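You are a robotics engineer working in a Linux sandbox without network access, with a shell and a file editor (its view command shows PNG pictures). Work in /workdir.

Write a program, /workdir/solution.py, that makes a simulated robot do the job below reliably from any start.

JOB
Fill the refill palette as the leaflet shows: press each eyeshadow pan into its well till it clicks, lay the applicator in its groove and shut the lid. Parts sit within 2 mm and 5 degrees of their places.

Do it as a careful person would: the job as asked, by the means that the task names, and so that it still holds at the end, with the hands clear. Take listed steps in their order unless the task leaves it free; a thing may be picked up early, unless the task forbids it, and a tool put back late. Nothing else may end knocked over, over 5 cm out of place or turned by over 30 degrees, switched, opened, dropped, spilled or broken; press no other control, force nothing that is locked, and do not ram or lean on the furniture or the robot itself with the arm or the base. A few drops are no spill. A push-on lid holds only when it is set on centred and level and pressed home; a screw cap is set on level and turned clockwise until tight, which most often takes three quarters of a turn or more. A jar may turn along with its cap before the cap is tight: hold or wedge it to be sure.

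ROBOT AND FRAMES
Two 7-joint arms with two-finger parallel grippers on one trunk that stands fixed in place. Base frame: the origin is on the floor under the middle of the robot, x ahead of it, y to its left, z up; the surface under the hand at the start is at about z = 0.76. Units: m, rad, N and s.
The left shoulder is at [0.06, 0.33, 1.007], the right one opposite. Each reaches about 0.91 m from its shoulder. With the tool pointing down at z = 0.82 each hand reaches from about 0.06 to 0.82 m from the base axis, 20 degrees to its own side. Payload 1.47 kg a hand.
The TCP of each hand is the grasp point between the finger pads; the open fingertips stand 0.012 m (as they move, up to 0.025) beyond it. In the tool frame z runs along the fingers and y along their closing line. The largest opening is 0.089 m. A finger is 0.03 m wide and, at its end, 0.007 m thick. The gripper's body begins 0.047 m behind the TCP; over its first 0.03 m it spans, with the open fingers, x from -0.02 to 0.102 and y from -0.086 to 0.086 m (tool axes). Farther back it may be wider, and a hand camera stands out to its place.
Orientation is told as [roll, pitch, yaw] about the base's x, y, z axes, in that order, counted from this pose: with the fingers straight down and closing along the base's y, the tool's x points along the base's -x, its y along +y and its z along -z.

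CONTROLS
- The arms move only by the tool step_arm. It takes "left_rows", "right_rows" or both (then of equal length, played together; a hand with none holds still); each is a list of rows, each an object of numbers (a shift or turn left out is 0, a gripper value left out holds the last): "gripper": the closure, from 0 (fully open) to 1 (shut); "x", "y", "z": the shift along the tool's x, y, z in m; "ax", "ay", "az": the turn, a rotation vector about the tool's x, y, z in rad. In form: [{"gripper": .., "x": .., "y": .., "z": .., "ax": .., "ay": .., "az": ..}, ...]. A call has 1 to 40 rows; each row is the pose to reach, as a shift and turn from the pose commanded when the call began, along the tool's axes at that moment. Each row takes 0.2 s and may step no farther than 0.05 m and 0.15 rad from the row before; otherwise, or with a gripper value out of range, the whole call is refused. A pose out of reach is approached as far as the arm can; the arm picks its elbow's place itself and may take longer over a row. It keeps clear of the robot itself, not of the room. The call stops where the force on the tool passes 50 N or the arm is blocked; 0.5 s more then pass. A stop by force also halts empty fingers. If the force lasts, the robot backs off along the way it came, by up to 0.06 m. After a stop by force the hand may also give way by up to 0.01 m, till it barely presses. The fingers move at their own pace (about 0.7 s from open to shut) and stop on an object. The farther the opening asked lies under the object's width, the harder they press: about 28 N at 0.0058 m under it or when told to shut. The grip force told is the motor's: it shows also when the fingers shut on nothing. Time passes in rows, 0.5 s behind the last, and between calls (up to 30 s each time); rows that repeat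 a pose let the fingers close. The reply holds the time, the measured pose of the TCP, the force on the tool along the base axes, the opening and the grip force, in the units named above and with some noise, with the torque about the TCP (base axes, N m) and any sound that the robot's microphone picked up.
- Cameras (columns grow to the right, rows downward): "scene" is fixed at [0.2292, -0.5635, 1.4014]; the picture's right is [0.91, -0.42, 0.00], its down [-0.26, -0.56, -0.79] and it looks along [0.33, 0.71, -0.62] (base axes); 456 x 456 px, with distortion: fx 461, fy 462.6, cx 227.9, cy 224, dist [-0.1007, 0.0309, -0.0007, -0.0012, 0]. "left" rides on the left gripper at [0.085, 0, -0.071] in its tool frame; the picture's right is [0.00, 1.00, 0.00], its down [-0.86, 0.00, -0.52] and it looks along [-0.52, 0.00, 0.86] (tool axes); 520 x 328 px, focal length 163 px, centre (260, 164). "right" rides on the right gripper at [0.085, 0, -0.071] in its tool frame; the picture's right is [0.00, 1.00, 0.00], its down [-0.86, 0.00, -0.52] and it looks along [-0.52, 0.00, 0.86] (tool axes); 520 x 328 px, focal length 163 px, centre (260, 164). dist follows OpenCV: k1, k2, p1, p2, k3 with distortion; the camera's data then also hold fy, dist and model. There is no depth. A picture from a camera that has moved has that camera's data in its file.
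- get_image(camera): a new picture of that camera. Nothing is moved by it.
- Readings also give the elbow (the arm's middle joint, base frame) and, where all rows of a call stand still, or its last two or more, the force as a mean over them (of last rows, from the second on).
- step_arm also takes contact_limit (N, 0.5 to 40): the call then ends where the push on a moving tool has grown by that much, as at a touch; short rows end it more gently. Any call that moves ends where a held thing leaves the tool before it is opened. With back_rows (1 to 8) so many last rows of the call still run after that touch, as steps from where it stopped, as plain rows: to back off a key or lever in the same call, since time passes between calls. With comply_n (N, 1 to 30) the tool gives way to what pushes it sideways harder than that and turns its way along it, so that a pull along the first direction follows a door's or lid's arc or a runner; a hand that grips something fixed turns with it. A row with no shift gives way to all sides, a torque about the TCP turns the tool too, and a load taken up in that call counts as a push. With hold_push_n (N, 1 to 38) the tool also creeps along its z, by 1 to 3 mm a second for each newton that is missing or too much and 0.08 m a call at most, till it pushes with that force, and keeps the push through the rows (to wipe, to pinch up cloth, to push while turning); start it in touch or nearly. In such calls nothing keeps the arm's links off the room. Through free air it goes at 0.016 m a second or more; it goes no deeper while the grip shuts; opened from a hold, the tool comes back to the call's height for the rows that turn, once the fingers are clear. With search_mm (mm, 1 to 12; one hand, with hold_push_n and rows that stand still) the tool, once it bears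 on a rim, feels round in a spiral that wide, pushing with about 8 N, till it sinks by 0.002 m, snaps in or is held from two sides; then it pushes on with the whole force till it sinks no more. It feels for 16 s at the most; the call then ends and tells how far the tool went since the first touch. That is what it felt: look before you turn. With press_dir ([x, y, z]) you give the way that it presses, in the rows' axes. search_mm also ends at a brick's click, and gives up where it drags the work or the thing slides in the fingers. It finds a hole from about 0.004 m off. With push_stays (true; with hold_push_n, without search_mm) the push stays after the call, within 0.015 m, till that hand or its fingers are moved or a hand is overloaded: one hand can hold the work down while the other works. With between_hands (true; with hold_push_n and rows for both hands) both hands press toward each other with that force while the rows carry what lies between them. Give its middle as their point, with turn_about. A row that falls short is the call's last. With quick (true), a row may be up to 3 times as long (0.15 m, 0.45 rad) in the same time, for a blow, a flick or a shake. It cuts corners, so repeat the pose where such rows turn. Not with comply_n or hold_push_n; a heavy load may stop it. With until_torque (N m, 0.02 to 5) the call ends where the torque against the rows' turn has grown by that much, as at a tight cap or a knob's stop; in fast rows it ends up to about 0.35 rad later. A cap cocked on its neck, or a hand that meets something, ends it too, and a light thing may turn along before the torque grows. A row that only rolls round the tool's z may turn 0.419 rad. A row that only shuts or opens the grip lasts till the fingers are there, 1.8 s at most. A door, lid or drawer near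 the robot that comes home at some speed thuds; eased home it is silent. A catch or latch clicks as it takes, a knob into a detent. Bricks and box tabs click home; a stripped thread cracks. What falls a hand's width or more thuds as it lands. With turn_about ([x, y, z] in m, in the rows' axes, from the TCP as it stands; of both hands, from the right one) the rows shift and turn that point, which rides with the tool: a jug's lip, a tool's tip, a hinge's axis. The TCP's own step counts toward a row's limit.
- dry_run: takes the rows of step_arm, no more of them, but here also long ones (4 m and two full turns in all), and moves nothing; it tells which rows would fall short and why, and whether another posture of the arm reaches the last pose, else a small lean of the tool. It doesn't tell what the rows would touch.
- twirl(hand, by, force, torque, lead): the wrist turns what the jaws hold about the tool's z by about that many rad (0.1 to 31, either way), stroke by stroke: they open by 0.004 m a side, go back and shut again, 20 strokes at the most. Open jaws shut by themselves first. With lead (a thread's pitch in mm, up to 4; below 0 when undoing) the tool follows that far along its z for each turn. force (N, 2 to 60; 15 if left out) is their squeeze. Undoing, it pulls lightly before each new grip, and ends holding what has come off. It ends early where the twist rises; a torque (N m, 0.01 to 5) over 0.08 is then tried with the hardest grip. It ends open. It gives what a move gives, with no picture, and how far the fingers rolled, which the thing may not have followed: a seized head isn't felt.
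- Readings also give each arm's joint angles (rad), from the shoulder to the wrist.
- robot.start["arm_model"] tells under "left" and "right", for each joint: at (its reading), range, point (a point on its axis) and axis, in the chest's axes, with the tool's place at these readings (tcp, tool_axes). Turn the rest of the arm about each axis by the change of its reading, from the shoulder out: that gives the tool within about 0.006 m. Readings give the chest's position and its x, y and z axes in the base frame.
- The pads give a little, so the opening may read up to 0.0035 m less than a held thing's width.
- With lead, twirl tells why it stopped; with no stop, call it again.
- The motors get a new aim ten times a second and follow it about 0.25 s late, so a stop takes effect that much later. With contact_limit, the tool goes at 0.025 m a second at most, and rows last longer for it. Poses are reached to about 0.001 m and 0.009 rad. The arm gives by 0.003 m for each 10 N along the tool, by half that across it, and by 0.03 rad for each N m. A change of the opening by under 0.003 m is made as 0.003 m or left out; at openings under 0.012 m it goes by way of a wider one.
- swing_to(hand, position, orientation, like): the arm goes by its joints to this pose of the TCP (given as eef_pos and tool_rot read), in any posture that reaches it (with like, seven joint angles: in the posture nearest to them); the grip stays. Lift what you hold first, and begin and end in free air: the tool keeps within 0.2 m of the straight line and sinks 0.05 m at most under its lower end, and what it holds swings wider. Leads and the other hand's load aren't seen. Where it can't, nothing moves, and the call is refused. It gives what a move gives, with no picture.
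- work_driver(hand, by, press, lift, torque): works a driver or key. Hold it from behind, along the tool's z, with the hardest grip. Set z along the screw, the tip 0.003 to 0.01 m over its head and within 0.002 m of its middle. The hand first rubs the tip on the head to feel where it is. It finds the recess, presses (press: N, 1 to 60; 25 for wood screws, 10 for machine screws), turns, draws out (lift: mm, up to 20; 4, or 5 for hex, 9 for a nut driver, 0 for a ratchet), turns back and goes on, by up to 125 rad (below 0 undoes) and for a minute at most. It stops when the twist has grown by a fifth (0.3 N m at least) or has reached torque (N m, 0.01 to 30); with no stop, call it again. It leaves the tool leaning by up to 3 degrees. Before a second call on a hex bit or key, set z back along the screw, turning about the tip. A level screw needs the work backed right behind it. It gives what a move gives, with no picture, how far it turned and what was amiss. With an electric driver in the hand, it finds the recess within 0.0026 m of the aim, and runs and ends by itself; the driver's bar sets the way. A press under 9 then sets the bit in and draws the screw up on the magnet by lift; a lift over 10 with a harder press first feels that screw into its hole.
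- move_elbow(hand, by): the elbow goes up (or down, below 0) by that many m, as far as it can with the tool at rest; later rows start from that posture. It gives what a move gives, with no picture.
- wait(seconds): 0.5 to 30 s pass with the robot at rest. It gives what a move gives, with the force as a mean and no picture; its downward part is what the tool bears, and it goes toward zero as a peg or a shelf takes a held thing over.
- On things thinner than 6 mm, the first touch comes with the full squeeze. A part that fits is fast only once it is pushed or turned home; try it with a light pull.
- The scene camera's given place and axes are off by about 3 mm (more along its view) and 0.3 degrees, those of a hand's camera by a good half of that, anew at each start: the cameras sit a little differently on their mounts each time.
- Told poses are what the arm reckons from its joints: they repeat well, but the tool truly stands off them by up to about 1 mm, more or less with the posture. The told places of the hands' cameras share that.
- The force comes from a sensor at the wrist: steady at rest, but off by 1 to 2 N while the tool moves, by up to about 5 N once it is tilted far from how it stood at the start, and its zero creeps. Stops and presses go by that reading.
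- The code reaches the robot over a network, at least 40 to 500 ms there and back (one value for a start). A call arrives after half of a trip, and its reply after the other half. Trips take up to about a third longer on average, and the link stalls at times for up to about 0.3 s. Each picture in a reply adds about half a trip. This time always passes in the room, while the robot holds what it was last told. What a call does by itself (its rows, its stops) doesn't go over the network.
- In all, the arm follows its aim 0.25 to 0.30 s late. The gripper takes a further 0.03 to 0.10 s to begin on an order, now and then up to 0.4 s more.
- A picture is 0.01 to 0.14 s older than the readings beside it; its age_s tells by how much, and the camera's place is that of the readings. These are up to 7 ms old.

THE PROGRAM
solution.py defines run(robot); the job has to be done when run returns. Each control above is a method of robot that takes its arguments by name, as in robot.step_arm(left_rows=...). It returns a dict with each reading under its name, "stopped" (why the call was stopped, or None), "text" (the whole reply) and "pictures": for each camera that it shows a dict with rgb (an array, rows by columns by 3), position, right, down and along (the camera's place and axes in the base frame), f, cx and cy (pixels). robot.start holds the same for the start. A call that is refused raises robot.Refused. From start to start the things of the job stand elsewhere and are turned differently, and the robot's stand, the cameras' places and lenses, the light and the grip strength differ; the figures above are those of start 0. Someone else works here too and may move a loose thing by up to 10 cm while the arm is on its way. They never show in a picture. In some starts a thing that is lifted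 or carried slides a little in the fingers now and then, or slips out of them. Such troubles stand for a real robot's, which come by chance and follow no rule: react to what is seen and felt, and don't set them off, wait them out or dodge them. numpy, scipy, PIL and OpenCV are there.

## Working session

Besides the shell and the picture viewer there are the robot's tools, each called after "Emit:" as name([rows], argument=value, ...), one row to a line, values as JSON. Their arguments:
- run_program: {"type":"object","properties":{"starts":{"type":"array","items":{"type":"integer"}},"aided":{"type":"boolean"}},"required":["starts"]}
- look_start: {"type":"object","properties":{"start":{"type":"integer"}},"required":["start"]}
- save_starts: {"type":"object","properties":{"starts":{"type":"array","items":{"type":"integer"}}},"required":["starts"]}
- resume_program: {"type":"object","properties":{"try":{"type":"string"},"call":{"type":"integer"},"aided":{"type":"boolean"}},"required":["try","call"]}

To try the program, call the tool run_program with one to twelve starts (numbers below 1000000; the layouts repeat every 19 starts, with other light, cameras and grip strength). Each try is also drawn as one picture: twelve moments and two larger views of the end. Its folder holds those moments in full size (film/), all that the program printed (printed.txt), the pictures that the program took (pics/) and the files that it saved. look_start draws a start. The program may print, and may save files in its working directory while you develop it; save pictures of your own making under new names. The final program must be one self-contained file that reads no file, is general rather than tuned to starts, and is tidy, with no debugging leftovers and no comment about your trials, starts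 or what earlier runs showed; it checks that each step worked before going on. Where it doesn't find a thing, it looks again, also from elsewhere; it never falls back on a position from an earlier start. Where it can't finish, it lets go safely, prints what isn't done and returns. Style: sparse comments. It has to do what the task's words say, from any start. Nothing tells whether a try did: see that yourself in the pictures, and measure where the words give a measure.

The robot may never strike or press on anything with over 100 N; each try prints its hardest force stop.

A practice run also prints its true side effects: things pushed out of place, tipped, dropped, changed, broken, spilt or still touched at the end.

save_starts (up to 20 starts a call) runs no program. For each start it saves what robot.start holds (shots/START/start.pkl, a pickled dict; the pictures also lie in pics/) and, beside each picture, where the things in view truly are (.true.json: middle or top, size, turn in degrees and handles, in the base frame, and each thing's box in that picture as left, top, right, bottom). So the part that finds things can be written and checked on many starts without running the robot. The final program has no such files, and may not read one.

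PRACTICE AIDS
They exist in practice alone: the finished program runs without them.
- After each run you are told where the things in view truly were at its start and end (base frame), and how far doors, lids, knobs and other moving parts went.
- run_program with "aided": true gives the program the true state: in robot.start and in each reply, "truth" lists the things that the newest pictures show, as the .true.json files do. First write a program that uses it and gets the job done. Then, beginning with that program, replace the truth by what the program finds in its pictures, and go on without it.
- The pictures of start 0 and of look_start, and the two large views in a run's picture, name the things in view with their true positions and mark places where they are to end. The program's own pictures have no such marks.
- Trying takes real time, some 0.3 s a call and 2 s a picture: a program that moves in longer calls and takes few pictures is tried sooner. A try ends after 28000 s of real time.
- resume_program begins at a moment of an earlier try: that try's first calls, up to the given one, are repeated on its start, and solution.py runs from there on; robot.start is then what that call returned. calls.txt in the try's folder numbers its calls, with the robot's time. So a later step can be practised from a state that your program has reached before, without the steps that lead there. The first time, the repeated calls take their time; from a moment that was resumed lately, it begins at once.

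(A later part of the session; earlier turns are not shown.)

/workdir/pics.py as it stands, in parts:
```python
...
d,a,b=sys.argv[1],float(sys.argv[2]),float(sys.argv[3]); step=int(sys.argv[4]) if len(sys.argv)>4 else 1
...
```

Emit:
run_program(starts=[4013,4014,4015,4016,4017,4018,4019,4020,4021,4022,4023,4024])

```text
start 4013: the program ran to its end; ended at 469 s after 210 calls; force stops 0; side effects: none; picture: runs/049_start4013/film.png
truly, at the start (base frame, m): refill palette middle [0.699, 0.065, 0.765], turned -20.0 degrees; eyeshadow applicator middle [0.654, 0.277, 0.775], turned -88.0 degrees; cream eyeshadow pan middle [0.756, -0.199, 0.77], turned -85.0 degrees; yellow eyeshadow pan middle [0.699, 0.308, 0.77], turned -78.0 degrees; orange eyeshadow pan middle [0.703, -0.23, 0.77], turned -92.0 degrees; red eyeshadow pan middle [0.752, 0.335, 0.77], turned -99.0 degrees; pink eyeshadow pan middle [0.757, -0.254, 0.77], turned -78.0 degrees; green eyeshadow pan middle [0.755, -0.144, 0.77], turned -92.0 degrees; teal eyeshadow pan middle [0.754, 0.28, 0.77], turned -92.0 degrees; blue eyeshadow pan middle [0.701, -0.17, 0.77], turned -99.0 degrees; purple eyeshadow pan middle [0.701, 0.248, 0.77], turned -99.0 degrees; brown eyeshadow pan middle [0.755, 0.225, 0.77], turned -85.0 degrees; right refill tray middle [0.708, -0.2, 0.765], turned -89.0 degrees; stopwatch lanyard middle [0.683, -0.339, 0.763]; stopwatch lanyard middle [0.687, -0.343, 0.762]
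truly, at the end (base frame, m): refill palette middle [0.667, 0.065, 0.765], turned -21.0 degrees; eyeshadow applicator middle [0.652, 0.026, 0.77], turned 159.0 degrees; cream eyeshadow pan middle [0.609, 0.121, 0.773], turned -111.0 degrees; yellow eyeshadow pan middle [0.643, 0.108, 0.773], turned -111.0 degrees; orange eyeshadow pan middle [0.678, 0.095, 0.773], turned -111.0 degrees; red eyeshadow pan middle [0.713, 0.082, 0.773], turned -111.0 degrees; pink eyeshadow pan middle [0.747, 0.069, 0.773], turned -110.0 degrees; green eyeshadow pan middle [0.595, 0.083, 0.773], turned -111.0 degrees; teal eyeshadow pan middle [0.629, 0.07, 0.773], turned -111.0 degrees; blue eyeshadow pan middle [0.664, 0.057, 0.773], turned -111.0 degrees; purple eyeshadow pan middle [0.699, 0.044, 0.773], turned 159.0 degrees; brown eyeshadow pan middle [0.733, 0.031, 0.773], turned -111.0 degrees; stopwatch lanyard middle [0.674, -0.41, 0.762]; whistle middle [0.689, -0.366, 0.769], turned -100.0 degrees; stopwatch lanyard middle [0.683, -0.339, 0.763]; stopwatch lanyard middle [0.687, -0.343, 0.762]
truly, parts that move: refill palette lid turns from 0 (shut) to 105 (open) degrees: 105 at the start, -0 to 105 on the way, -0 at the end
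All pans and the applicator are in, and the lid is shut.

start 4014: the program ran to its end; ended at 546 s after 241 calls; force stops 0; side effects: none; picture: runs/049_start4014/film.png
truly, at the start (base frame, m): refill palette middle [0.646, -0.014, 0.765], turned -79.0 degrees; eyeshadow applicator middle [0.641, 0.261, 0.775], turned -95.0 degrees; cream eyeshadow pan middle [0.703, -0.238, 0.77], turned -85.0 degrees; yellow eyeshadow pan middle [0.69, 0.287, 0.77], turned -84.0 degrees; orange eyeshadow pan middle [0.649, -0.269, 0.77], turned -92.0 degrees; red eyeshadow pan middle [0.746, 0.307, 0.77], turned -105.0 degrees; pink eyeshadow pan middle [0.704, -0.293, 0.77], turned -78.0 degrees; green eyeshadow pan middle [0.702, -0.183, 0.77], turned -92.0 degrees; teal eyeshadow pan middle [0.741, 0.252, 0.77], turned -98.0 degrees; blue eyeshadow pan middle [0.648, -0.209, 0.77], turned -99.0 degrees; purple eyeshadow pan middle [0.685, 0.227, 0.77], turned -105.0 degrees; brown eyeshadow pan middle [0.737, 0.198, 0.77], turned -91.0 degrees; little powder bowl middle [0.66, 0.46, 0.776], turned -90.0 degrees; right refill tray middle [0.655, -0.239, 0.765], turned -89.0 degrees; refill palette lid middle [0.724, 0.0, 0.823], turned to 105.0 degrees (shut 0.0, open 105.0); stopwatch lanyard middle [0.633, -0.389, 0.763]
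truly, at the end (base frame, m): refill palette middle [0.616, -0.007, 0.765], turned -81.0 degrees; eyeshadow applicator middle [0.575, -0.013, 0.77], turned -81.0 degrees; cream eyeshadow pan middle [0.637, 0.071, 0.773], turned 9.0 degrees; yellow eyeshadow pan middle [0.642, 0.034, 0.773], turned -81.0 degrees; orange eyeshadow pan middle [0.648, -0.002, 0.773], turned -81.0 degrees; red eyeshadow pan middle [0.654, -0.039, 0.773], turned -171.0 degrees; green eyeshadow pan middle [0.597, 0.065, 0.773], turned -81.0 degrees; teal eyeshadow pan middle [0.603, 0.028, 0.773], turned -171.0 degrees; blue eyeshadow pan middle [0.609, -0.008, 0.773], turned -81.0 degrees; purple eyeshadow pan middle [0.614, -0.045, 0.773], turned 99.0 degrees; brown eyeshadow pan middle [0.62, -0.081, 0.773], turned -81.0 degrees; stopwatch lanyard middle [0.624, -0.46, 0.762]; stopwatch lanyard middle [0.628, -0.452, 0.763]; stopwatch lanyard middle [0.633, -0.389, 0.763]; whistle middle [0.639, -0.416, 0.769], turned -100.0 degrees; stopwatch lanyard middle [0.637, -0.393, 0.762]
truly, parts that move: refill palette lid turns from 0 (shut) to 105 (open) degrees: 105 at the start, -0 to 105 on the way, -0 at the end; stopwatch reset button slides from 0 (shut) to 2 (open) mm: -0 at the start, -0 to -0 on the way, -0 at the end; little peach compact lid turns from 0 (shut) to 115 (open) degrees: -0 at the start, -0 to -0 on the way, -0 at the end
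All pans and the applicator are in, and the lid is shut.

start 4015: the program ran to its end; ended at 581 s after 246 calls; force stops 0; side effects: none; picture: runs/049_start4015/film.png
truly, at the start (base frame, m): refill palette middle [0.644, 0.011, 0.765], turned 176.0 degrees; eyeshadow applicator middle [0.644, 0.229, 0.775], turned -99.0 degrees; cream eyeshadow pan middle [0.696, -0.235, 0.77], turned -92.0 degrees; yellow eyeshadow pan middle [0.694, 0.251, 0.77], turned -89.0 degrees; orange eyeshadow pan middle [0.639, -0.259, 0.77], turned -99.0 degrees; red eyeshadow pan middle [0.751, 0.267, 0.77], turned -110.0 degrees; pink eyeshadow pan middle [0.691, -0.29, 0.77], turned -85.0 degrees; green eyeshadow pan middle [0.702, -0.18, 0.77], turned -99.0 degrees; teal eyeshadow pan middle [0.742, 0.213, 0.77], turned -103.0 degrees; blue eyeshadow pan middle [0.646, -0.2, 0.77], turned -106.0 degrees; purple eyeshadow pan middle [0.684, 0.192, 0.77], turned -110.0 degrees; brown eyeshadow pan middle [0.733, 0.158, 0.77], turned -96.0 degrees; stopwatch lanyard middle [0.633, -0.389, 0.763]; right refill tray middle [0.649, -0.23, 0.765], turned -96.0 degrees; whistle middle [0.639, -0.415, 0.769], turned -100.0 degrees; knotted lanyard hank middle [0.668, -0.382, 0.767], turned -98.0 degrees
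truly, at the end (base frame, m): refill palette middle [0.623, 0.014, 0.765], turned 173.0 degrees; eyeshadow applicator middle [0.629, 0.055, 0.77], turned 173.0 degrees; cream eyeshadow pan middle [0.693, -0.027, 0.773], turned -97.0 degrees; yellow eyeshadow pan middle [0.656, -0.023, 0.773], turned -97.0 degrees; orange eyeshadow pan middle [0.619, -0.018, 0.773], turned -97.0 degrees; red eyeshadow pan middle [0.583, -0.014, 0.773], turned 173.0 degrees; pink eyeshadow pan middle [0.546, -0.009, 0.773], turned -96.0 degrees; green eyeshadow pan middle [0.698, 0.013, 0.773], turned 174.0 degrees; teal eyeshadow pan middle [0.661, 0.017, 0.773], turned -97.0 degrees; blue eyeshadow pan middle [0.624, 0.022, 0.773], turned -7.0 degrees; purple eyeshadow pan middle [0.587, 0.026, 0.773], turned -97.0 degrees; brown eyeshadow pan middle [0.551, 0.031, 0.773], turned 173.0 degrees; stopwatch lanyard middle [0.624, -0.46, 0.762]; stopwatch lanyard middle [0.633, -0.389, 0.763]; whistle middle [0.639, -0.415, 0.769], turned -100.0 degrees; stopwatch lanyard middle [0.637, -0.393, 0.762]
truly, parts that move: refill palette lid turns from 0 (shut) to 105 (open) degrees: 105 at the start, -0 to 105 on the way, -0 at the end
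All pans and the applicator are in, and the lid is shut.

start 4016: the program ran to its end; ended at 481 s after 210 calls; force stops 0; side effects: none; picture: runs/049_start4016/film.png
truly, at the start (base frame, m): refill palette middle [0.627, -0.078, 0.765], turned 28.0 degrees; eyeshadow applicator middle [0.634, 0.159, 0.775], turned -67.0 degrees; cream eyeshadow pan middle [0.72, -0.296, 0.77], turned -85.0 degrees; yellow eyeshadow pan middle [0.665, 0.204, 0.77], turned -57.0 degrees; orange eyeshadow pan middle [0.667, -0.328, 0.77], turned -92.0 degrees; red eyeshadow pan middle [0.706, 0.248, 0.77], turned -78.0 degrees; pink eyeshadow pan middle [0.722, -0.351, 0.77], turned -78.0 degrees; green eyeshadow pan middle [0.719, -0.241, 0.77], turned -92.0 degrees; teal eyeshadow pan middle [0.727, 0.197, 0.77], turned -71.0 degrees; blue eyeshadow pan middle [0.665, -0.268, 0.77], turned -99.0 degrees; purple eyeshadow pan middle [0.688, 0.149, 0.77], turned -78.0 degrees; brown eyeshadow pan middle [0.748, 0.147, 0.77], turned -64.0 degrees; refill palette lid middle [0.59, -0.007, 0.823], turned to 105.0 degrees (shut 0.0, open 105.0); right refill tray middle [0.672, -0.297, 0.765], turned -89.0 degrees; little powder bowl middle [0.66, 0.41, 0.776], turned -90.0 degrees; stopwatch lanyard middle [0.633, -0.439, 0.763]
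truly, at the end (base frame, m): refill palette middle [0.574, -0.08, 0.765], turned 28.0 degrees; eyeshadow applicator middle [0.594, -0.117, 0.77], turned -152.0 degrees; cream eyeshadow pan middle [0.494, -0.086, 0.773], turned -62.0 degrees; yellow eyeshadow pan middle [0.527, -0.069, 0.773], turned -62.0 degrees; orange eyeshadow pan middle [0.559, -0.052, 0.773], turned -63.0 degrees; red eyeshadow pan middle [0.592, -0.035, 0.773], turned -63.0 degrees; pink eyeshadow pan middle [0.625, -0.017, 0.773], turned -62.0 degrees; green eyeshadow pan middle [0.512, -0.122, 0.773], turned -62.0 degrees; teal eyeshadow pan middle [0.545, -0.104, 0.773], turned -62.0 degrees; blue eyeshadow pan middle [0.578, -0.087, 0.773], turned -62.0 degrees; purple eyeshadow pan middle [0.611, -0.07, 0.773], turned -152.0 degrees; brown eyeshadow pan middle [0.643, -0.053, 0.773], turned -62.0 degrees; stopwatch lanyard middle [0.633, -0.439, 0.763]; stopwatch lanyard middle [0.637, -0.443, 0.762]; stopwatch lanyard middle [0.624, -0.51, 0.762]; whistle middle [0.639, -0.466, 0.769], turned -100.0 degrees
truly, parts that move: refill palette lid turns from 0 (shut) to 105 (open) degrees: 105 at the start, -0 to 105 on the way, -0 at the end
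All pans and the applicator are in, and the lid is shut.

start 4017: the program ran to its end; ended at 514 s after 219 calls; force stops 0; side effects: none; picture: runs/049_start4017/film.png
truly, at the start (base frame, m): refill palette middle [0.589, -0.085, 0.765], turned -166.0 degrees; eyeshadow applicator middle [0.561, 0.105, 0.775], turned -77.0 degrees; cream eyeshadow pan middle [0.668, -0.293, 0.77], turned -85.0 degrees; yellow eyeshadow pan middle [0.599, 0.145, 0.77], turned -67.0 degrees; orange eyeshadow pan middle [0.615, -0.325, 0.77], turned -92.0 degrees; red eyeshadow pan middle [0.647, 0.181, 0.77], turned -88.0 degrees; pink eyeshadow pan middle [0.67, -0.348, 0.77], turned -78.0 degrees; green eyeshadow pan middle [0.666, -0.238, 0.77], turned -92.0 degrees; teal eyeshadow pan middle [0.659, 0.127, 0.77], turned -81.0 degrees; blue eyeshadow pan middle [0.613, -0.265, 0.77], turned -99.0 degrees; purple eyeshadow pan middle [0.612, 0.086, 0.77], turned -88.0 degrees; brown eyeshadow pan middle [0.671, 0.073, 0.77], turned -74.0 degrees; left refill tray middle [0.612, 0.117, 0.765], turned -77.0 degrees; refill palette lid middle [0.608, -0.163, 0.823], turned to 105.0 degrees (shut 0.0, open 105.0); little powder bowl middle [0.61, 0.36, 0.776], turned -90.0 degrees; white swatch tile middle [0.835, 0.05, 0.763], turned -84.0 degrees
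truly, at the end (base frame, m): refill palette middle [0.487, -0.072, 0.765], turned -155.0 degrees; eyeshadow applicator middle [0.47, -0.034, 0.77], turned -155.0 degrees; cream eyeshadow pan middle [0.567, -0.07, 0.773], turned 114.0 degrees; yellow eyeshadow pan middle [0.534, -0.085, 0.773], turned -65.0 degrees; orange eyeshadow pan middle [0.5, -0.101, 0.773], turned -65.0 degrees; red eyeshadow pan middle [0.467, -0.116, 0.773], turned -65.0 degrees; pink eyeshadow pan middle [0.433, -0.132, 0.773], turned -65.0 degrees; green eyeshadow pan middle [0.551, -0.034, 0.773], turned -65.0 degrees; teal eyeshadow pan middle [0.517, -0.049, 0.773], turned -65.0 degrees; blue eyeshadow pan middle [0.483, -0.065, 0.773], turned -66.0 degrees; purple eyeshadow pan middle [0.45, -0.08, 0.773], turned -65.0 degrees; brown eyeshadow pan middle [0.416, -0.095, 0.773], turned -65.0 degrees; stopwatch lanyard middle [0.583, -0.489, 0.763]; stopwatch lanyard middle [0.587, -0.493, 0.762]; little powder bowl middle [0.61, 0.36, 0.776], turned -90.0 degrees; whistle middle [0.589, -0.516, 0.769], turned -100.0 degrees
truly, parts that move: refill palette lid turns from 0 (shut) to 105 (open) degrees: 105 at the start, -0 to 105 on the way, -0 at the end
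All pans and the applicator are in, and the lid is shut.

start 4018: the program ran to its end; ended at 480 s after 213 calls; force stops 0; side effects: none; picture: runs/049_start4018/film.png
truly, at the start (base frame, m): refill palette middle [0.609, 0.023, 0.765], turned 0.0 degrees; eyeshadow applicator middle [0.619, 0.274, 0.775], turned -105.0 degrees; cream eyeshadow pan middle [0.69, -0.197, 0.77], turned -95.0 degrees; yellow eyeshadow pan middle [0.671, 0.291, 0.77], turned -95.0 degrees; orange eyeshadow pan middle [0.632, -0.218, 0.77], turned -102.0 degrees; red eyeshadow pan middle [0.73, 0.3, 0.77], turned -116.0 degrees; pink eyeshadow pan middle [0.682, -0.251, 0.77], turned -88.0 degrees; green eyeshadow pan middle [0.699, -0.142, 0.77], turned -102.0 degrees; teal eyeshadow pan middle [0.716, 0.247, 0.77], turned -109.0 degrees; blue eyeshadow pan middle [0.642, -0.159, 0.77], turned -109.0 degrees; purple eyeshadow pan middle [0.656, 0.233, 0.77], turned -116.0 degrees; brown eyeshadow pan middle [0.701, 0.194, 0.77], turned -102.0 degrees; right refill tray middle [0.643, -0.189, 0.765], turned -99.0 degrees; little powder bowl middle [0.66, 0.51, 0.776], turned -90.0 degrees; refill palette lid middle [0.61, 0.103, 0.823], turned to 105.0 degrees (shut 0.0, open 105.0); stopwatch lanyard middle [0.633, -0.339, 0.763]
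truly, at the end (base frame, m): refill palette middle [0.566, 0.021, 0.765], turned -1.0 degrees; eyeshadow applicator middle [0.566, -0.022, 0.77], turned 180.0 degrees; cream eyeshadow pan middle [0.493, 0.054, 0.773], turned -91.0 degrees; yellow eyeshadow pan middle [0.53, 0.054, 0.773], turned -91.0 degrees; orange eyeshadow pan middle [0.567, 0.053, 0.773], turned -91.0 degrees; red eyeshadow pan middle [0.604, 0.053, 0.773], turned 179.0 degrees; pink eyeshadow pan middle [0.641, 0.052, 0.773], turned -91.0 degrees; green eyeshadow pan middle [0.492, 0.014, 0.773], turned -91.0 degrees; teal eyeshadow pan middle [0.529, 0.014, 0.773], turned 179.0 degrees; blue eyeshadow pan middle [0.566, 0.013, 0.773], turned -91.0 degrees; purple eyeshadow pan middle [0.603, 0.013, 0.773], turned 179.0 degrees; brown eyeshadow pan middle [0.64, 0.012, 0.773], turned 179.0 degrees; stopwatch lanyard middle [0.624, -0.41, 0.762]; whistle middle [0.639, -0.366, 0.769], turned -100.0 degrees; stopwatch lanyard middle [0.633, -0.339, 0.763]; stopwatch lanyard middle [0.637, -0.343, 0.762]
truly, parts that move: refill palette lid turns from 0 (shut) to 105 (open) degrees: 105 at the start, -0 to 105 on the way, -0 at the end
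All pans and the applicator are in, and the lid is shut.

start 4019: the program ran to its end; ended at 650 s after 261 calls; force stops 0; side effects: none; picture: runs/049_start4019/film.png
truly, at the start (base frame, m): refill palette middle [0.6, -0.078, 0.765], turned -6.0 degrees; eyeshadow applicator middle [0.643, 0.147, 0.775], turned -85.0 degrees; cream eyeshadow pan middle [0.688, -0.262, 0.77], turned -89.0 degrees; yellow eyeshadow pan middle [0.686, 0.181, 0.77], turned -75.0 degrees; orange eyeshadow pan middle [0.633, -0.289, 0.77], turned -96.0 degrees; red eyeshadow pan middle [0.738, 0.21, 0.77], turned -96.0 degrees; pink eyeshadow pan middle [0.685, -0.317, 0.77], turned -82.0 degrees; green eyeshadow pan middle [0.691, -0.207, 0.77], turned -96.0 degrees; teal eyeshadow pan middle [0.742, 0.155, 0.77], turned -89.0 degrees; blue eyeshadow pan middle [0.635, -0.229, 0.77], turned -103.0 degrees; purple eyeshadow pan middle [0.691, 0.121, 0.77], turned -96.0 degrees; brown eyeshadow pan middle [0.747, 0.101, 0.77], turned -82.0 degrees; little powder bowl middle [0.66, 0.41, 0.776], turned -90.0 degrees; right refill tray middle [0.64, -0.26, 0.765], turned -93.0 degrees; refill palette lid middle [0.609, 0.002, 0.823], turned to 105.0 degrees (shut 0.0, open 105.0); stopwatch lanyard middle [0.633, -0.439, 0.763]
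truly, at the end (base frame, m): refill palette middle [0.563, -0.078, 0.765], turned -7.0 degrees; eyeshadow applicator middle [0.559, -0.12, 0.77], turned 173.0 degrees; cream eyeshadow pan middle [0.494, -0.038, 0.773], turned -97.0 degrees; yellow eyeshadow pan middle [0.53, -0.042, 0.773], turned -97.0 degrees; orange eyeshadow pan middle [0.567, -0.046, 0.773], turned -97.0 degrees; red eyeshadow pan middle [0.604, -0.05, 0.773], turned -97.0 degrees; pink eyeshadow pan middle [0.641, -0.054, 0.773], turned 174.0 degrees; green eyeshadow pan middle [0.489, -0.077, 0.773], turned -97.0 degrees; teal eyeshadow pan middle [0.526, -0.081, 0.773], turned 173.0 degrees; blue eyeshadow pan middle [0.563, -0.086, 0.773], turned -97.0 degrees; purple eyeshadow pan middle [0.599, -0.09, 0.773], turned 173.0 degrees; brown eyeshadow pan middle [0.636, -0.094, 0.773], turned -6.0 degrees; stopwatch lanyard middle [0.633, -0.439, 0.763]; stopwatch lanyard middle [0.637, -0.443, 0.762]; stopwatch lanyard middle [0.624, -0.51, 0.762]; stopwatch lanyard middle [0.628, -0.502, 0.763]
truly, parts that move: refill palette lid turns from 0 (shut) to 105 (open) degrees: 105 at the start, -0 to 105 on the way, -0 at the end
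All pans and the applicator are in, and the lid is shut.

start 4020: the program ran to its end; ended at 476 s after 210 calls; force stops 0; side effects: none; picture: runs/049_start4020/film.png
truly, at the start (base frame, m): refill palette middle [0.602, -0.021, 0.765], turned -88.0 degrees; eyeshadow applicator middle [0.571, 0.205, 0.775], turned -70.0 degrees; cream eyeshadow pan middle [0.647, -0.23, 0.77], turned -82.0 degrees; yellow eyeshadow pan middle [0.604, 0.249, 0.77], turned -60.0 degrees; orange eyeshadow pan middle [0.596, -0.264, 0.77], turned -89.0 degrees; red eyeshadow pan middle [0.646, 0.291, 0.77], turned -81.0 degrees; pink eyeshadow pan middle [0.652, -0.284, 0.77], turned -75.0 degrees; green eyeshadow pan middle [0.643, -0.175, 0.77], turned -89.0 degrees; teal eyeshadow pan middle [0.665, 0.239, 0.77], turned -74.0 degrees; blue eyeshadow pan middle [0.591, -0.204, 0.77], turned -96.0 degrees; purple eyeshadow pan middle [0.624, 0.192, 0.77], turned -81.0 degrees; brown eyeshadow pan middle [0.684, 0.187, 0.77], turned -67.0 degrees; right refill tray middle [0.599, -0.234, 0.765], turned -85.0 degrees; stopwatch lanyard middle [0.583, -0.389, 0.763]; stopwatch lanyard middle [0.587, -0.393, 0.762]; knotted lanyard hank middle [0.618, -0.382, 0.767], turned -98.0 degrees
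truly, at the end (base frame, m): refill palette middle [0.591, -0.009, 0.765], turned -89.0 degrees; eyeshadow applicator middle [0.55, -0.009, 0.77], turned -89.0 degrees; cream eyeshadow pan middle [0.622, 0.066, 0.773], turned 1.0 degrees; yellow eyeshadow pan middle [0.623, 0.029, 0.773], turned -89.0 degrees; orange eyeshadow pan middle [0.623, -0.008, 0.773], turned 1.0 degrees; red eyeshadow pan middle [0.624, -0.045, 0.773], turned -89.0 degrees; pink eyeshadow pan middle [0.624, -0.082, 0.773], turned 91.0 degrees; green eyeshadow pan middle [0.582, 0.065, 0.773], turned -180.0 degrees; teal eyeshadow pan middle [0.583, 0.028, 0.773], turned -89.0 degrees; blue eyeshadow pan middle [0.583, -0.009, 0.773], turned -89.0 degrees; purple eyeshadow pan middle [0.584, -0.046, 0.773], turned -89.0 degrees; brown eyeshadow pan middle [0.584, -0.083, 0.773], turned -89.0 degrees; stopwatch lanyard middle [0.574, -0.46, 0.762]; stopwatch lanyard middle [0.578, -0.452, 0.763]; stopwatch lanyard middle [0.583, -0.389, 0.763]; whistle middle [0.589, -0.416, 0.769], turned -100.0 degrees
truly, parts that move: refill palette lid turns from 0 (shut) to 105 (open) degrees: 105 at the start, -0 to 105 on the way, -0 at the end
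All pans and the applicator are in, and the lid is shut.

start 4021: the program ran to its end; ended at 875 s after 329 calls; force stops 0; side effects: none; picture: runs/049_start4021/film.png
truly, at the start (base frame, m): refill palette middle [0.638, -0.014, 0.765], turned -102.0 degrees; eyeshadow applicator middle [0.61, 0.204, 0.775], turned -80.0 degrees; cream eyeshadow pan middle [0.717, -0.232, 0.77], turned -87.0 degrees; yellow eyeshadow pan middle [0.65, 0.242, 0.77], turned -69.0 degrees; orange eyeshadow pan middle [0.663, -0.261, 0.77], turned -94.0 degrees; red eyeshadow pan middle [0.698, 0.276, 0.77], turned -90.0 degrees; pink eyeshadow pan middle [0.717, -0.287, 0.77], turned -80.0 degrees; green eyeshadow pan middle [0.718, -0.177, 0.77], turned -94.0 degrees; teal eyeshadow pan middle [0.708, 0.222, 0.77], turned -83.0 degrees; blue eyeshadow pan middle [0.664, -0.201, 0.77], turned -101.0 degrees; purple eyeshadow pan middle [0.66, 0.183, 0.77], turned -90.0 degrees; brown eyeshadow pan middle [0.718, 0.168, 0.77], turned -76.0 degrees; little powder bowl middle [0.66, 0.46, 0.776], turned -90.0 degrees; stopwatch lanyard middle [0.633, -0.389, 0.763]; stopwatch lanyard middle [0.637, -0.393, 0.762]; right refill tray middle [0.669, -0.231, 0.765], turned -91.0 degrees
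truly, at the end (base frame, m): refill palette middle [0.605, 0.002, 0.765], turned -102.0 degrees; eyeshadow applicator middle [0.564, 0.011, 0.77], turned -102.0 degrees; cream eyeshadow pan middle [0.652, 0.067, 0.773], turned -12.0 degrees; yellow eyeshadow pan middle [0.644, 0.031, 0.773], turned -102.0 degrees; orange eyeshadow pan middle [0.636, -0.005, 0.773], turned -103.0 degrees; red eyeshadow pan middle [0.628, -0.041, 0.773], turned 168.0 degrees; pink eyeshadow pan middle [0.62, -0.077, 0.773], turned -12.0 degrees; green eyeshadow pan middle [0.613, 0.076, 0.773], turned -13.0 degrees; teal eyeshadow pan middle [0.605, 0.04, 0.773], turned -102.0 degrees; blue eyeshadow pan middle [0.597, 0.004, 0.773], turned -103.0 degrees; purple eyeshadow pan middle [0.589, -0.032, 0.773], turned -102.0 degrees; brown eyeshadow pan middle [0.581, -0.069, 0.773], turned -102.0 degrees; stopwatch lanyard middle [0.624, -0.46, 0.762]; stopwatch lanyard middle [0.628, -0.452, 0.763]; stopwatch lanyard middle [0.633, -0.389, 0.763]; whistle middle [0.639, -0.416, 0.769], turned -100.0 degrees
truly, parts that move: refill palette lid turns from 0 (shut) to 105 (open) degrees: 105 at the start, -0 to 105 on the way, -0 at the end
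All pans and the applicator are in, and the lid is shut.

start 4022: the program ran to its end; ended at 432 s after 205 calls; force stops 0; side effects: none; picture: runs/049_start4022/film.png
truly, at the start (base frame, m): refill palette middle [0.517, -0.01, 0.765], turned -102.0 degrees; eyeshadow applicator middle [0.527, 0.222, 0.775], turned -83.0 degrees; cream eyeshadow pan middle [0.609, -0.249, 0.77], turned -91.0 degrees; yellow eyeshadow pan middle [0.569, 0.258, 0.77], turned -72.0 degrees; orange eyeshadow pan middle [0.553, -0.275, 0.77], turned -98.0 degrees; red eyeshadow pan middle [0.62, 0.289, 0.77], turned -93.0 degrees; pink eyeshadow pan middle [0.605, -0.304, 0.77], turned -84.0 degrees; green eyeshadow pan middle [0.613, -0.194, 0.77], turned -98.0 degrees; teal eyeshadow pan middle [0.626, 0.235, 0.77], turned -86.0 degrees; blue eyeshadow pan middle [0.558, -0.215, 0.77], turned -105.0 degrees; purple eyeshadow pan middle [0.577, 0.198, 0.77], turned -93.0 degrees; brown eyeshadow pan middle [0.633, 0.18, 0.77], turned -79.0 degrees; refill palette lid middle [0.596, -0.026, 0.823], turned to 105.0 degrees (shut 0.0, open 105.0); left refill tray middle [0.579, 0.229, 0.765], turned -83.0 degrees; right refill tray middle [0.561, -0.245, 0.765], turned -94.0 degrees; stopwatch lanyard middle [0.533, -0.389, 0.763]
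truly, at the end (base frame, m): refill palette middle [0.518, -0.002, 0.765], turned -103.0 degrees; eyeshadow applicator middle [0.477, 0.008, 0.77], turned -103.0 degrees; cream eyeshadow pan middle [0.565, 0.064, 0.773], turned -102.0 degrees; yellow eyeshadow pan middle [0.557, 0.027, 0.773], turned -103.0 degrees; orange eyeshadow pan middle [0.549, -0.009, 0.773], turned -103.0 degrees; red eyeshadow pan middle [0.541, -0.045, 0.773], turned 167.0 degrees; pink eyeshadow pan middle [0.533, -0.081, 0.773], turned -13.0 degrees; green eyeshadow pan middle [0.526, 0.072, 0.773], turned -102.0 degrees; teal eyeshadow pan middle [0.518, 0.036, 0.773], turned -103.0 degrees; blue eyeshadow pan middle [0.51, 0.0, 0.773], turned -103.0 degrees; purple eyeshadow pan middle [0.502, -0.036, 0.773], turned -103.0 degrees; brown eyeshadow pan middle [0.494, -0.072, 0.773], turned -103.0 degrees; stopwatch lanyard middle [0.524, -0.46, 0.762]; stopwatch lanyard middle [0.528, -0.452, 0.763]; whistle middle [0.539, -0.416, 0.769], turned -100.0 degrees; stopwatch lanyard middle [0.533, -0.389, 0.763]
truly, parts that move: refill palette lid turns from 0 (shut) to 105 (open) degrees: 105 at the start, -0 to 105 on the way, -0 at the end
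All pans and the applicator are in, and the lid is shut.

start 4023: the program ran to its end; ended at 508 s after 209 calls; force stops 0; side effects: none; picture: runs/049_start4023/film.png
truly, at the start (base frame, m): refill palette middle [0.638, -0.062, 0.765], turned -81.0 degrees; eyeshadow applicator middle [0.588, 0.175, 0.775], turned -84.0 degrees; cream eyeshadow pan middle [0.671, -0.3, 0.77], turned -91.0 degrees; yellow eyeshadow pan middle [0.631, 0.21, 0.77], turned -74.0 degrees; orange eyeshadow pan middle [0.615, -0.326, 0.77], turned -98.0 degrees; red eyeshadow pan middle [0.682, 0.24, 0.77], turned -95.0 degrees; pink eyeshadow pan middle [0.667, -0.355, 0.77], turned -84.0 degrees; green eyeshadow pan middle [0.675, -0.245, 0.77], turned -98.0 degrees; teal eyeshadow pan middle [0.688, 0.186, 0.77], turned -88.0 degrees; blue eyeshadow pan middle [0.619, -0.266, 0.77], turned -105.0 degrees; purple eyeshadow pan middle [0.637, 0.15, 0.77], turned -95.0 degrees; brown eyeshadow pan middle [0.693, 0.131, 0.77], turned -81.0 degrees; left refill tray middle [0.64, 0.181, 0.765], turned -84.0 degrees; refill palette lid middle [0.717, -0.05, 0.823], turned to 105.0 degrees (shut 0.0, open 105.0); right refill tray middle [0.623, -0.296, 0.765], turned -94.0 degrees; stopwatch lanyard middle [0.583, -0.439, 0.763]
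truly, at the end (base frame, m): refill palette middle [0.611, -0.056, 0.765], turned -82.0 degrees; eyeshadow applicator middle [0.569, -0.062, 0.77], turned -82.0 degrees; cream eyeshadow pan middle [0.633, 0.021, 0.773], turned 8.0 degrees; yellow eyeshadow pan middle [0.638, -0.015, 0.773], turned -83.0 degrees; orange eyeshadow pan middle [0.643, -0.052, 0.773], turned -82.0 degrees; red eyeshadow pan middle [0.648, -0.089, 0.773], turned -82.0 degrees; pink eyeshadow pan middle [0.653, -0.125, 0.773], turned 7.0 degrees; green eyeshadow pan middle [0.593, 0.016, 0.773], turned -82.0 degrees; teal eyeshadow pan middle [0.598, -0.021, 0.773], turned -82.0 degrees; blue eyeshadow pan middle [0.603, -0.057, 0.773], turned -82.0 degrees; purple eyeshadow pan middle [0.608, -0.094, 0.773], turned 98.0 degrees; brown eyeshadow pan middle [0.613, -0.131, 0.773], turned -83.0 degrees; stopwatch lanyard middle [0.583, -0.439, 0.763]; stopwatch lanyard middle [0.587, -0.443, 0.762]; whistle middle [0.589, -0.466, 0.769], turned -100.0 degrees; little powder bowl middle [0.61, 0.41, 0.776], turned -90.0 degrees
truly, parts that move: refill palette lid turns from 0 (shut) to 105 (open) degrees: 105 at the start, 0 to 105 on the way, -0 at the end
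All pans and the applicator are in, and the lid is shut.

start 4024: the program ran to its end; ended at 482 s after 221 calls; force stops 0; side effects: none; picture: runs/049_start4024/film.png
truly, at the start (base frame, m): refill palette middle [0.55, -0.056, 0.765], turned 45.0 degrees; eyeshadow applicator middle [0.544, 0.206, 0.775], turned -97.0 degrees; cream eyeshadow pan middle [0.597, -0.283, 0.77], turned -82.0 degrees; yellow eyeshadow pan middle [0.593, 0.231, 0.77], turned -86.0 degrees; orange eyeshadow pan middle [0.546, -0.317, 0.77], turned -89.0 degrees; red eyeshadow pan middle [0.65, 0.249, 0.77], turned -107.0 degrees; pink eyeshadow pan middle [0.602, -0.338, 0.77], turned -75.0 degrees; green eyeshadow pan middle [0.593, -0.228, 0.77], turned -89.0 degrees; teal eyeshadow pan middle [0.643, 0.194, 0.77], turned -100.0 degrees; blue eyeshadow pan middle [0.541, -0.257, 0.77], turned -96.0 degrees; purple eyeshadow pan middle [0.586, 0.171, 0.77], turned -107.0 degrees; brown eyeshadow pan middle [0.637, 0.14, 0.77], turned -93.0 degrees; refill palette lid middle [0.493, 0.001, 0.823], turned to 105.0 degrees (shut 0.0, open 105.0); right refill tray middle [0.55, -0.286, 0.765], turned -86.0 degrees; stopwatch lanyard middle [0.533, -0.439, 0.763]; knotted lanyard hank middle [0.568, -0.432, 0.767], turned -98.0 degrees
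truly, at the end (base frame, m): refill palette middle [0.541, -0.063, 0.765], turned 45.0 degrees; eyeshadow applicator middle [0.571, -0.093, 0.77], turned 45.0 degrees; cream eyeshadow pan middle [0.466, -0.092, 0.773], turned -45.0 degrees; yellow eyeshadow pan middle [0.492, -0.066, 0.773], turned -135.0 degrees; orange eyeshadow pan middle [0.519, -0.04, 0.773], turned -45.0 degrees; red eyeshadow pan middle [0.545, -0.014, 0.773], turned 135.0 degrees; pink eyeshadow pan middle [0.571, 0.012, 0.773], turned -45.0 degrees; green eyeshadow pan middle [0.494, -0.121, 0.773], turned -45.0 degrees; teal eyeshadow pan middle [0.521, -0.095, 0.773], turned -135.0 degrees; blue eyeshadow pan middle [0.547, -0.069, 0.773], turned -45.0 degrees; purple eyeshadow pan middle [0.573, -0.043, 0.773], turned -135.0 degrees; brown eyeshadow pan middle [0.599, -0.016, 0.773], turned -135.0 degrees; stopwatch lanyard middle [0.533, -0.439, 0.763]; stopwatch lanyard middle [0.537, -0.443, 0.762]; whistle middle [0.539, -0.466, 0.769], turned -100.0 degrees; little powder bowl middle [0.56, 0.41, 0.776], turned -90.0 degrees
truly, parts that move: refill palette lid turns from 0 (shut) to 105 (open) degrees: 105 at the start, -0 to 105 on the way, -0 at the end
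All pans and the applicator are in, and the lid is shut.
```

```bash
cd /workdir && ls runs/049_start4014 runs/049_start4014/film; ls runs/049_start4014/pics | tail -6; head -5 runs/049_start4021/calls.txt | cut -c1-220; for d in runs/049_*; do echo "$d $(grep -ciE 'thud' $d/calls.txt) $(grep -ciE 'snap' $d/calls.txt) $(grep -ciE 'click' $d/calls.txt) $(grep -ciE 'left the|leaves|slip' $d/calls.txt)"; done; cat pics.py
```

```text
runs/049_start4014:
calls.txt
film
film.png
pics
printed.txt
solution.py

runs/049_start4014/film:
00_0s.png
01_24s.png
02_68s.png
03_94s.png
04_131s.png
05_159s.png
06_208s.png
07_245s.png
08_308s.png
09_384s.png
10_456s.png
11_546s.png
262_left.json
262_left.png
266_left.json
266_left.png
268_left.json
268_left.png
1 2.6 s step_arm
2 6.4 s step_arm
3 8.4 s swing_to
4 14.0 s step_arm
5 19.4 s step_arm
runs/049_start4013 0 0 0 0
runs/049_start4014 0 0 0 0
runs/049_start4015 0 0 0 0
runs/049_start4016 0 0 0 0
runs/049_start4017 0 0 0 0
runs/049_start4018 0 0 0 0
runs/049_start4019 0 0 0 0
runs/049_start4020 0 0 0 0
runs/049_start4021 0 0 0 0
runs/049_start4022 0 0 0 0
runs/049_start4023 0 0 0 0
runs/049_start4024 0 0 0 0
import sys,glob,cv2,numpy as np,os
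d,a,b=sys.argv[1],float(sys.argv[2]),float(sys.argv[3]); step=int(sys.argv[4]) if len(sys.argv)>4 else 1
T={int(l.split()[0]):float(l.split()[1]) for l in open(d+'/calls.txt') if l[0].isdigit()}
ims=[]
for f in sorted(glob.glob(d+'/pics/*.png')):
    n=int(os.path.basename(f).split('_')[0])
    if n in T and a<=T[n]<=b:
        im=cv2.imread(f)[30:280,130:390].copy(); cv2.putText(im,f'{n} {T[n]:.0f}s '+f.split('_')[-1][0],(3,14),0,.5,(0,255,255),1); ims.append(im)
ims=ims[::step]; print(len(ims))
while len(ims)%6: ims.append(ims[0]*0)
cv2.imwrite('v/a.png',np.vstack([np.hstack(ims[i:i+6]) for i in range(0,len(ims),6)]))
```

View /workdir/runs/049_start4014/film.png

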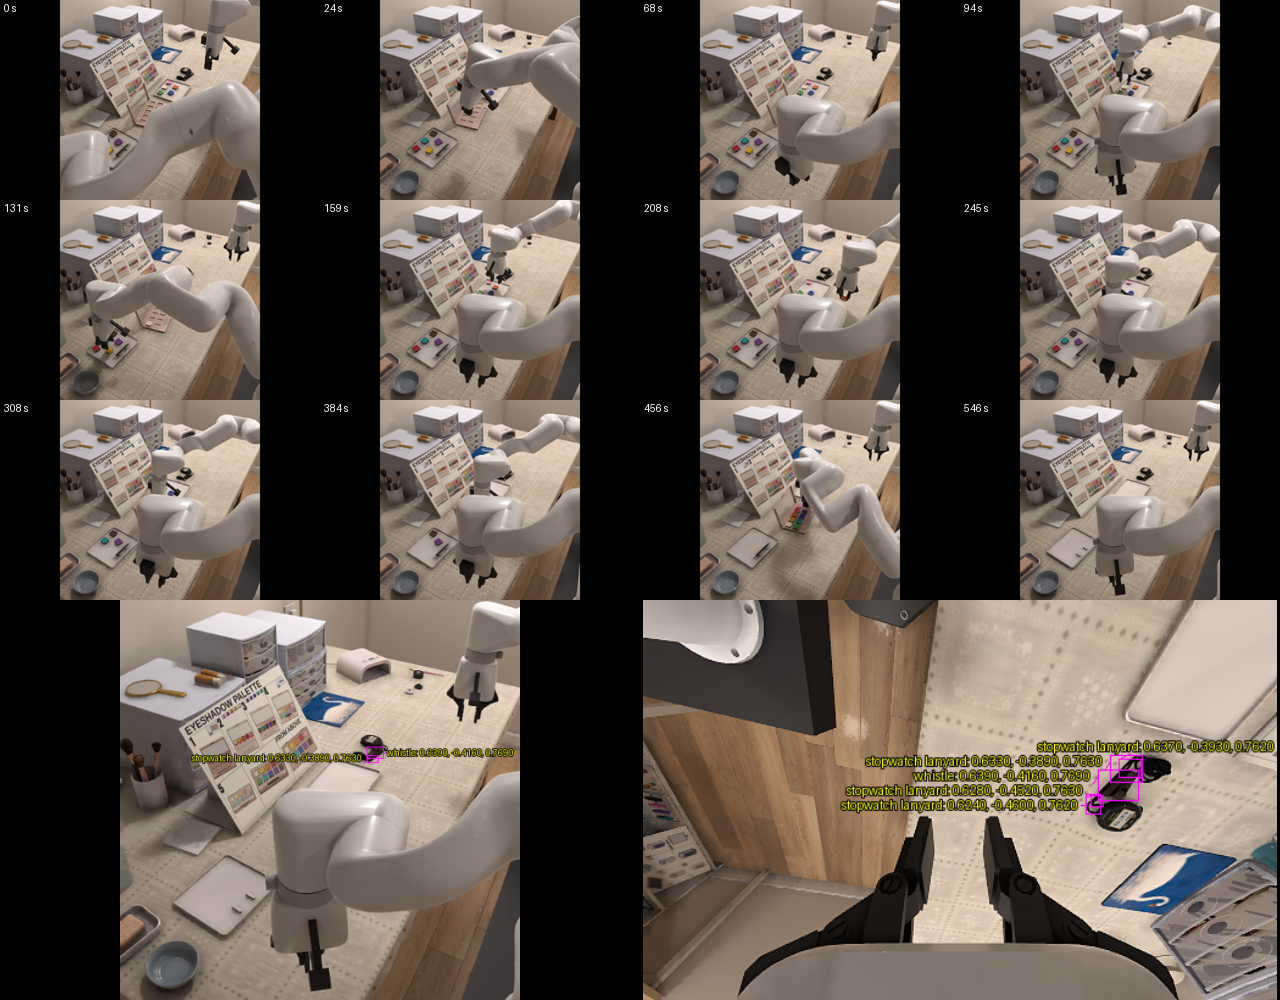

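```bash
cd /workdir && python - <<'E'
import glob,cv2,numpy as np,os
ims=[]
for d in sorted(glob.glob('runs/049_*')):
    fs=sorted(glob.glob(d+'/pics/*.png'),key=lambda f:int(os.path.basename(f).split('_')[0]))
    im=cv2.imread(fs[-1])[20:280,110:410].copy(); cv2.putText(im,d[-4:]+' '+os.path.basename(fs[-1]),(3,14),0,.5,(0,255,255),1); ims.append(im)
cv2.imwrite('v/a.png',np.vstack([np.hstack(ims[i:i+4]) for i in range(0,12,4)]))
E
cp v/a.png v/ends.png; python pics.py runs/049_start4021 0 900 2; cp v/a.png v/b4021.png
```

```text
27
```

View /workdir/v/ends.png

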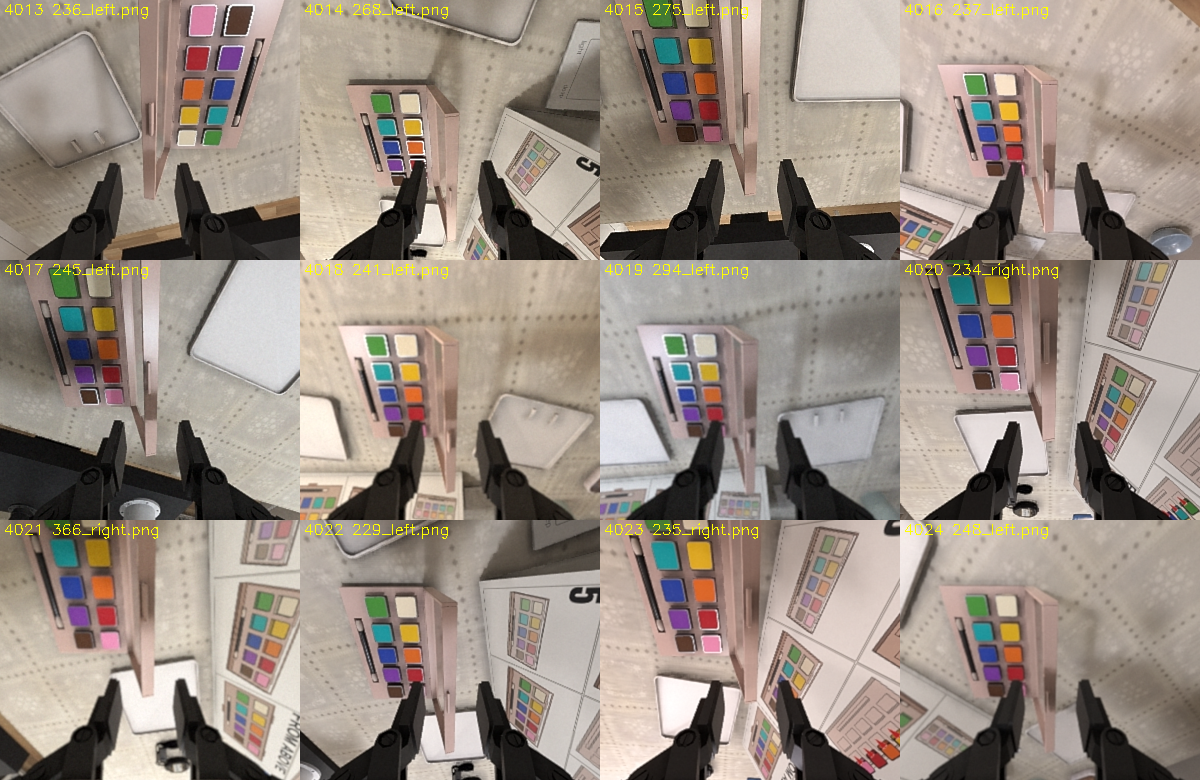

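View /workdir/v/b4021.png

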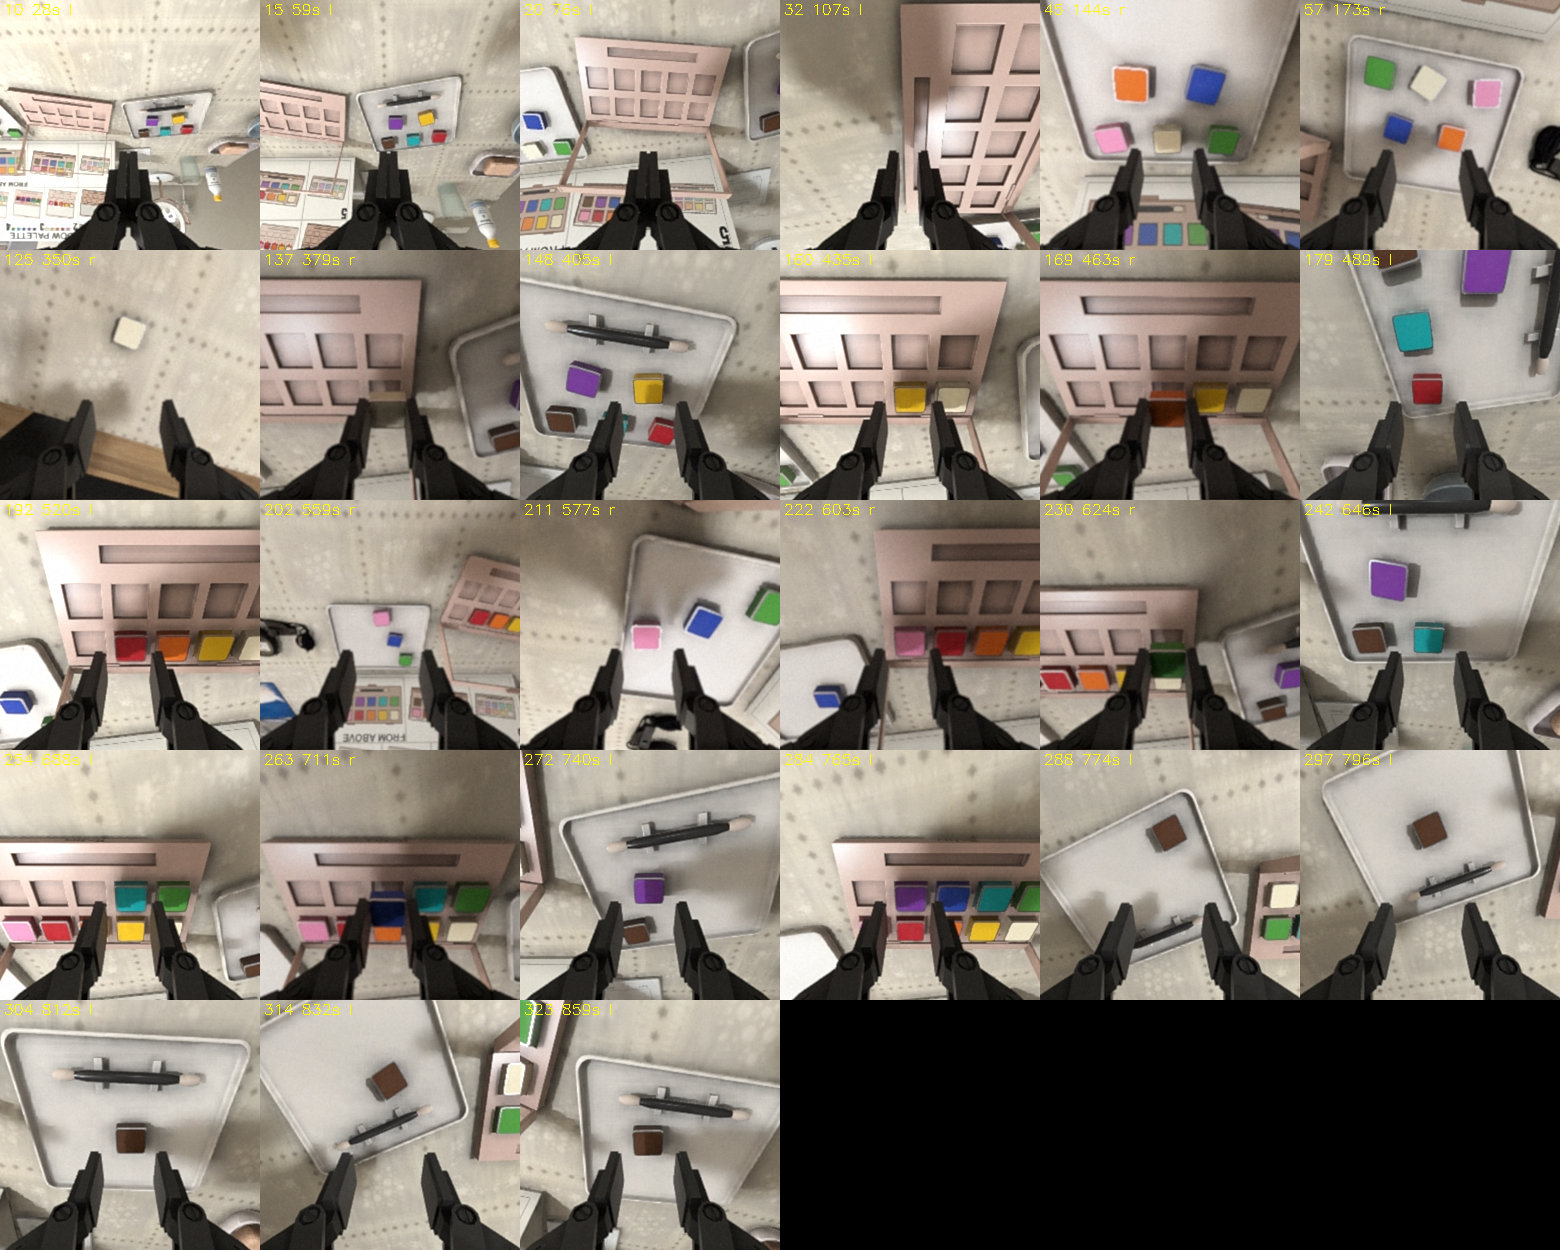

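```bash
cd /workdir && cat > pics2.py <<'E'
import sys,glob,cv2,numpy as np,os
ims=[]
for a in sys.argv[1:]:
    d,lo,hi=a.split(':')
    for f in sorted(glob.glob(glob.glob('runs/'+d)[0]+'/pics/*.png')):
        n=int(os.path.basename(f).split('_')[0])
        if int(lo)<=n<=int(hi):
            im=cv2.imread(f)[30:280,130:390].copy(); cv2.putText(im,f'{d[-4:]} {n} '+f.split('_')[-1][0],(3,14),0,.5,(0,0,255),1); ims.append(im)
print(len(ims))
while len(ims)%6: ims.append(ims[0]*0)
cv2.imwrite('v/a.png',np.vstack([np.hstack(ims[i:i+6]) for i in range(0,len(ims),6)]))
E
python pics2.py 049*4021:45:135 049*4021:284:345 049*4014:250:266; sed -n '40,125p' runs/049_start4021/calls.txt | awk '{printf "%s:%s:%s ",$1,$2,substr($4,1,4)}'
```

```text
25
40:131.8:step 41:133.9:step 42:134.4:get_ 43:139.2:step 44:143.0:step 45:144.5:step 46:146.0:step 47:147.6:step 48:149.6:step 49:151.2:step 50:153.4:step 51:158.7:step 52:162.6:step 53:164.3:step 54:166.3:step 55:168.1:step 56:171.1:step 57:172.7:step 58:176.7:step 59:178.8:step 60:180.3:step 61:182.1:step 62:185.5:step 63:188.1:step 64:189.5:step 65:193.5:step 66:196.1:step 67:198.3:step 68:200.5:step 69:205.7:step 70:206.1:get_ 71:214.1:step 72:218.0:step 73:219.6:step 74:221.2:step 75:222.8:step 76:224.8:step 77:226.5:step 78:228.7:step 79:232.5:step 80:236.3:step 81:238.1:step 82:240.1:step 83:241.8:step 84:244.7:step 85:246.4:step 86:250.4:step 87:252.7:step 88:254.4:step 89:256.2:step 90:259.6:step 91:262.2:step 92:263.8:step 93:267.8:step 94:270.5:step 95:272.0:step 96:274.2:step 97:279.5:step 98:279.9:get_ 99:287.9:step 100:291.8:step 101:293.4:step 102:294.9:step 103:295.3:get_ 104:297.6:step 105:299.6:step 106:301.0:step 107:306.2:step 108:306.6:get_ 109:309.2:step 110:311.2:step 111:314.1:step 112:315.9:step 113:317.7:step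 114:318.2:get_ 115:323.6:step 116:329.1:step 117:334.7:step 118:335.2:get_ 119:337.4:step 120:339.4:step 121:340.8:step 122:345.2:step 123:345.6:get_ 124:348.2:step 125:350.1:step 
```

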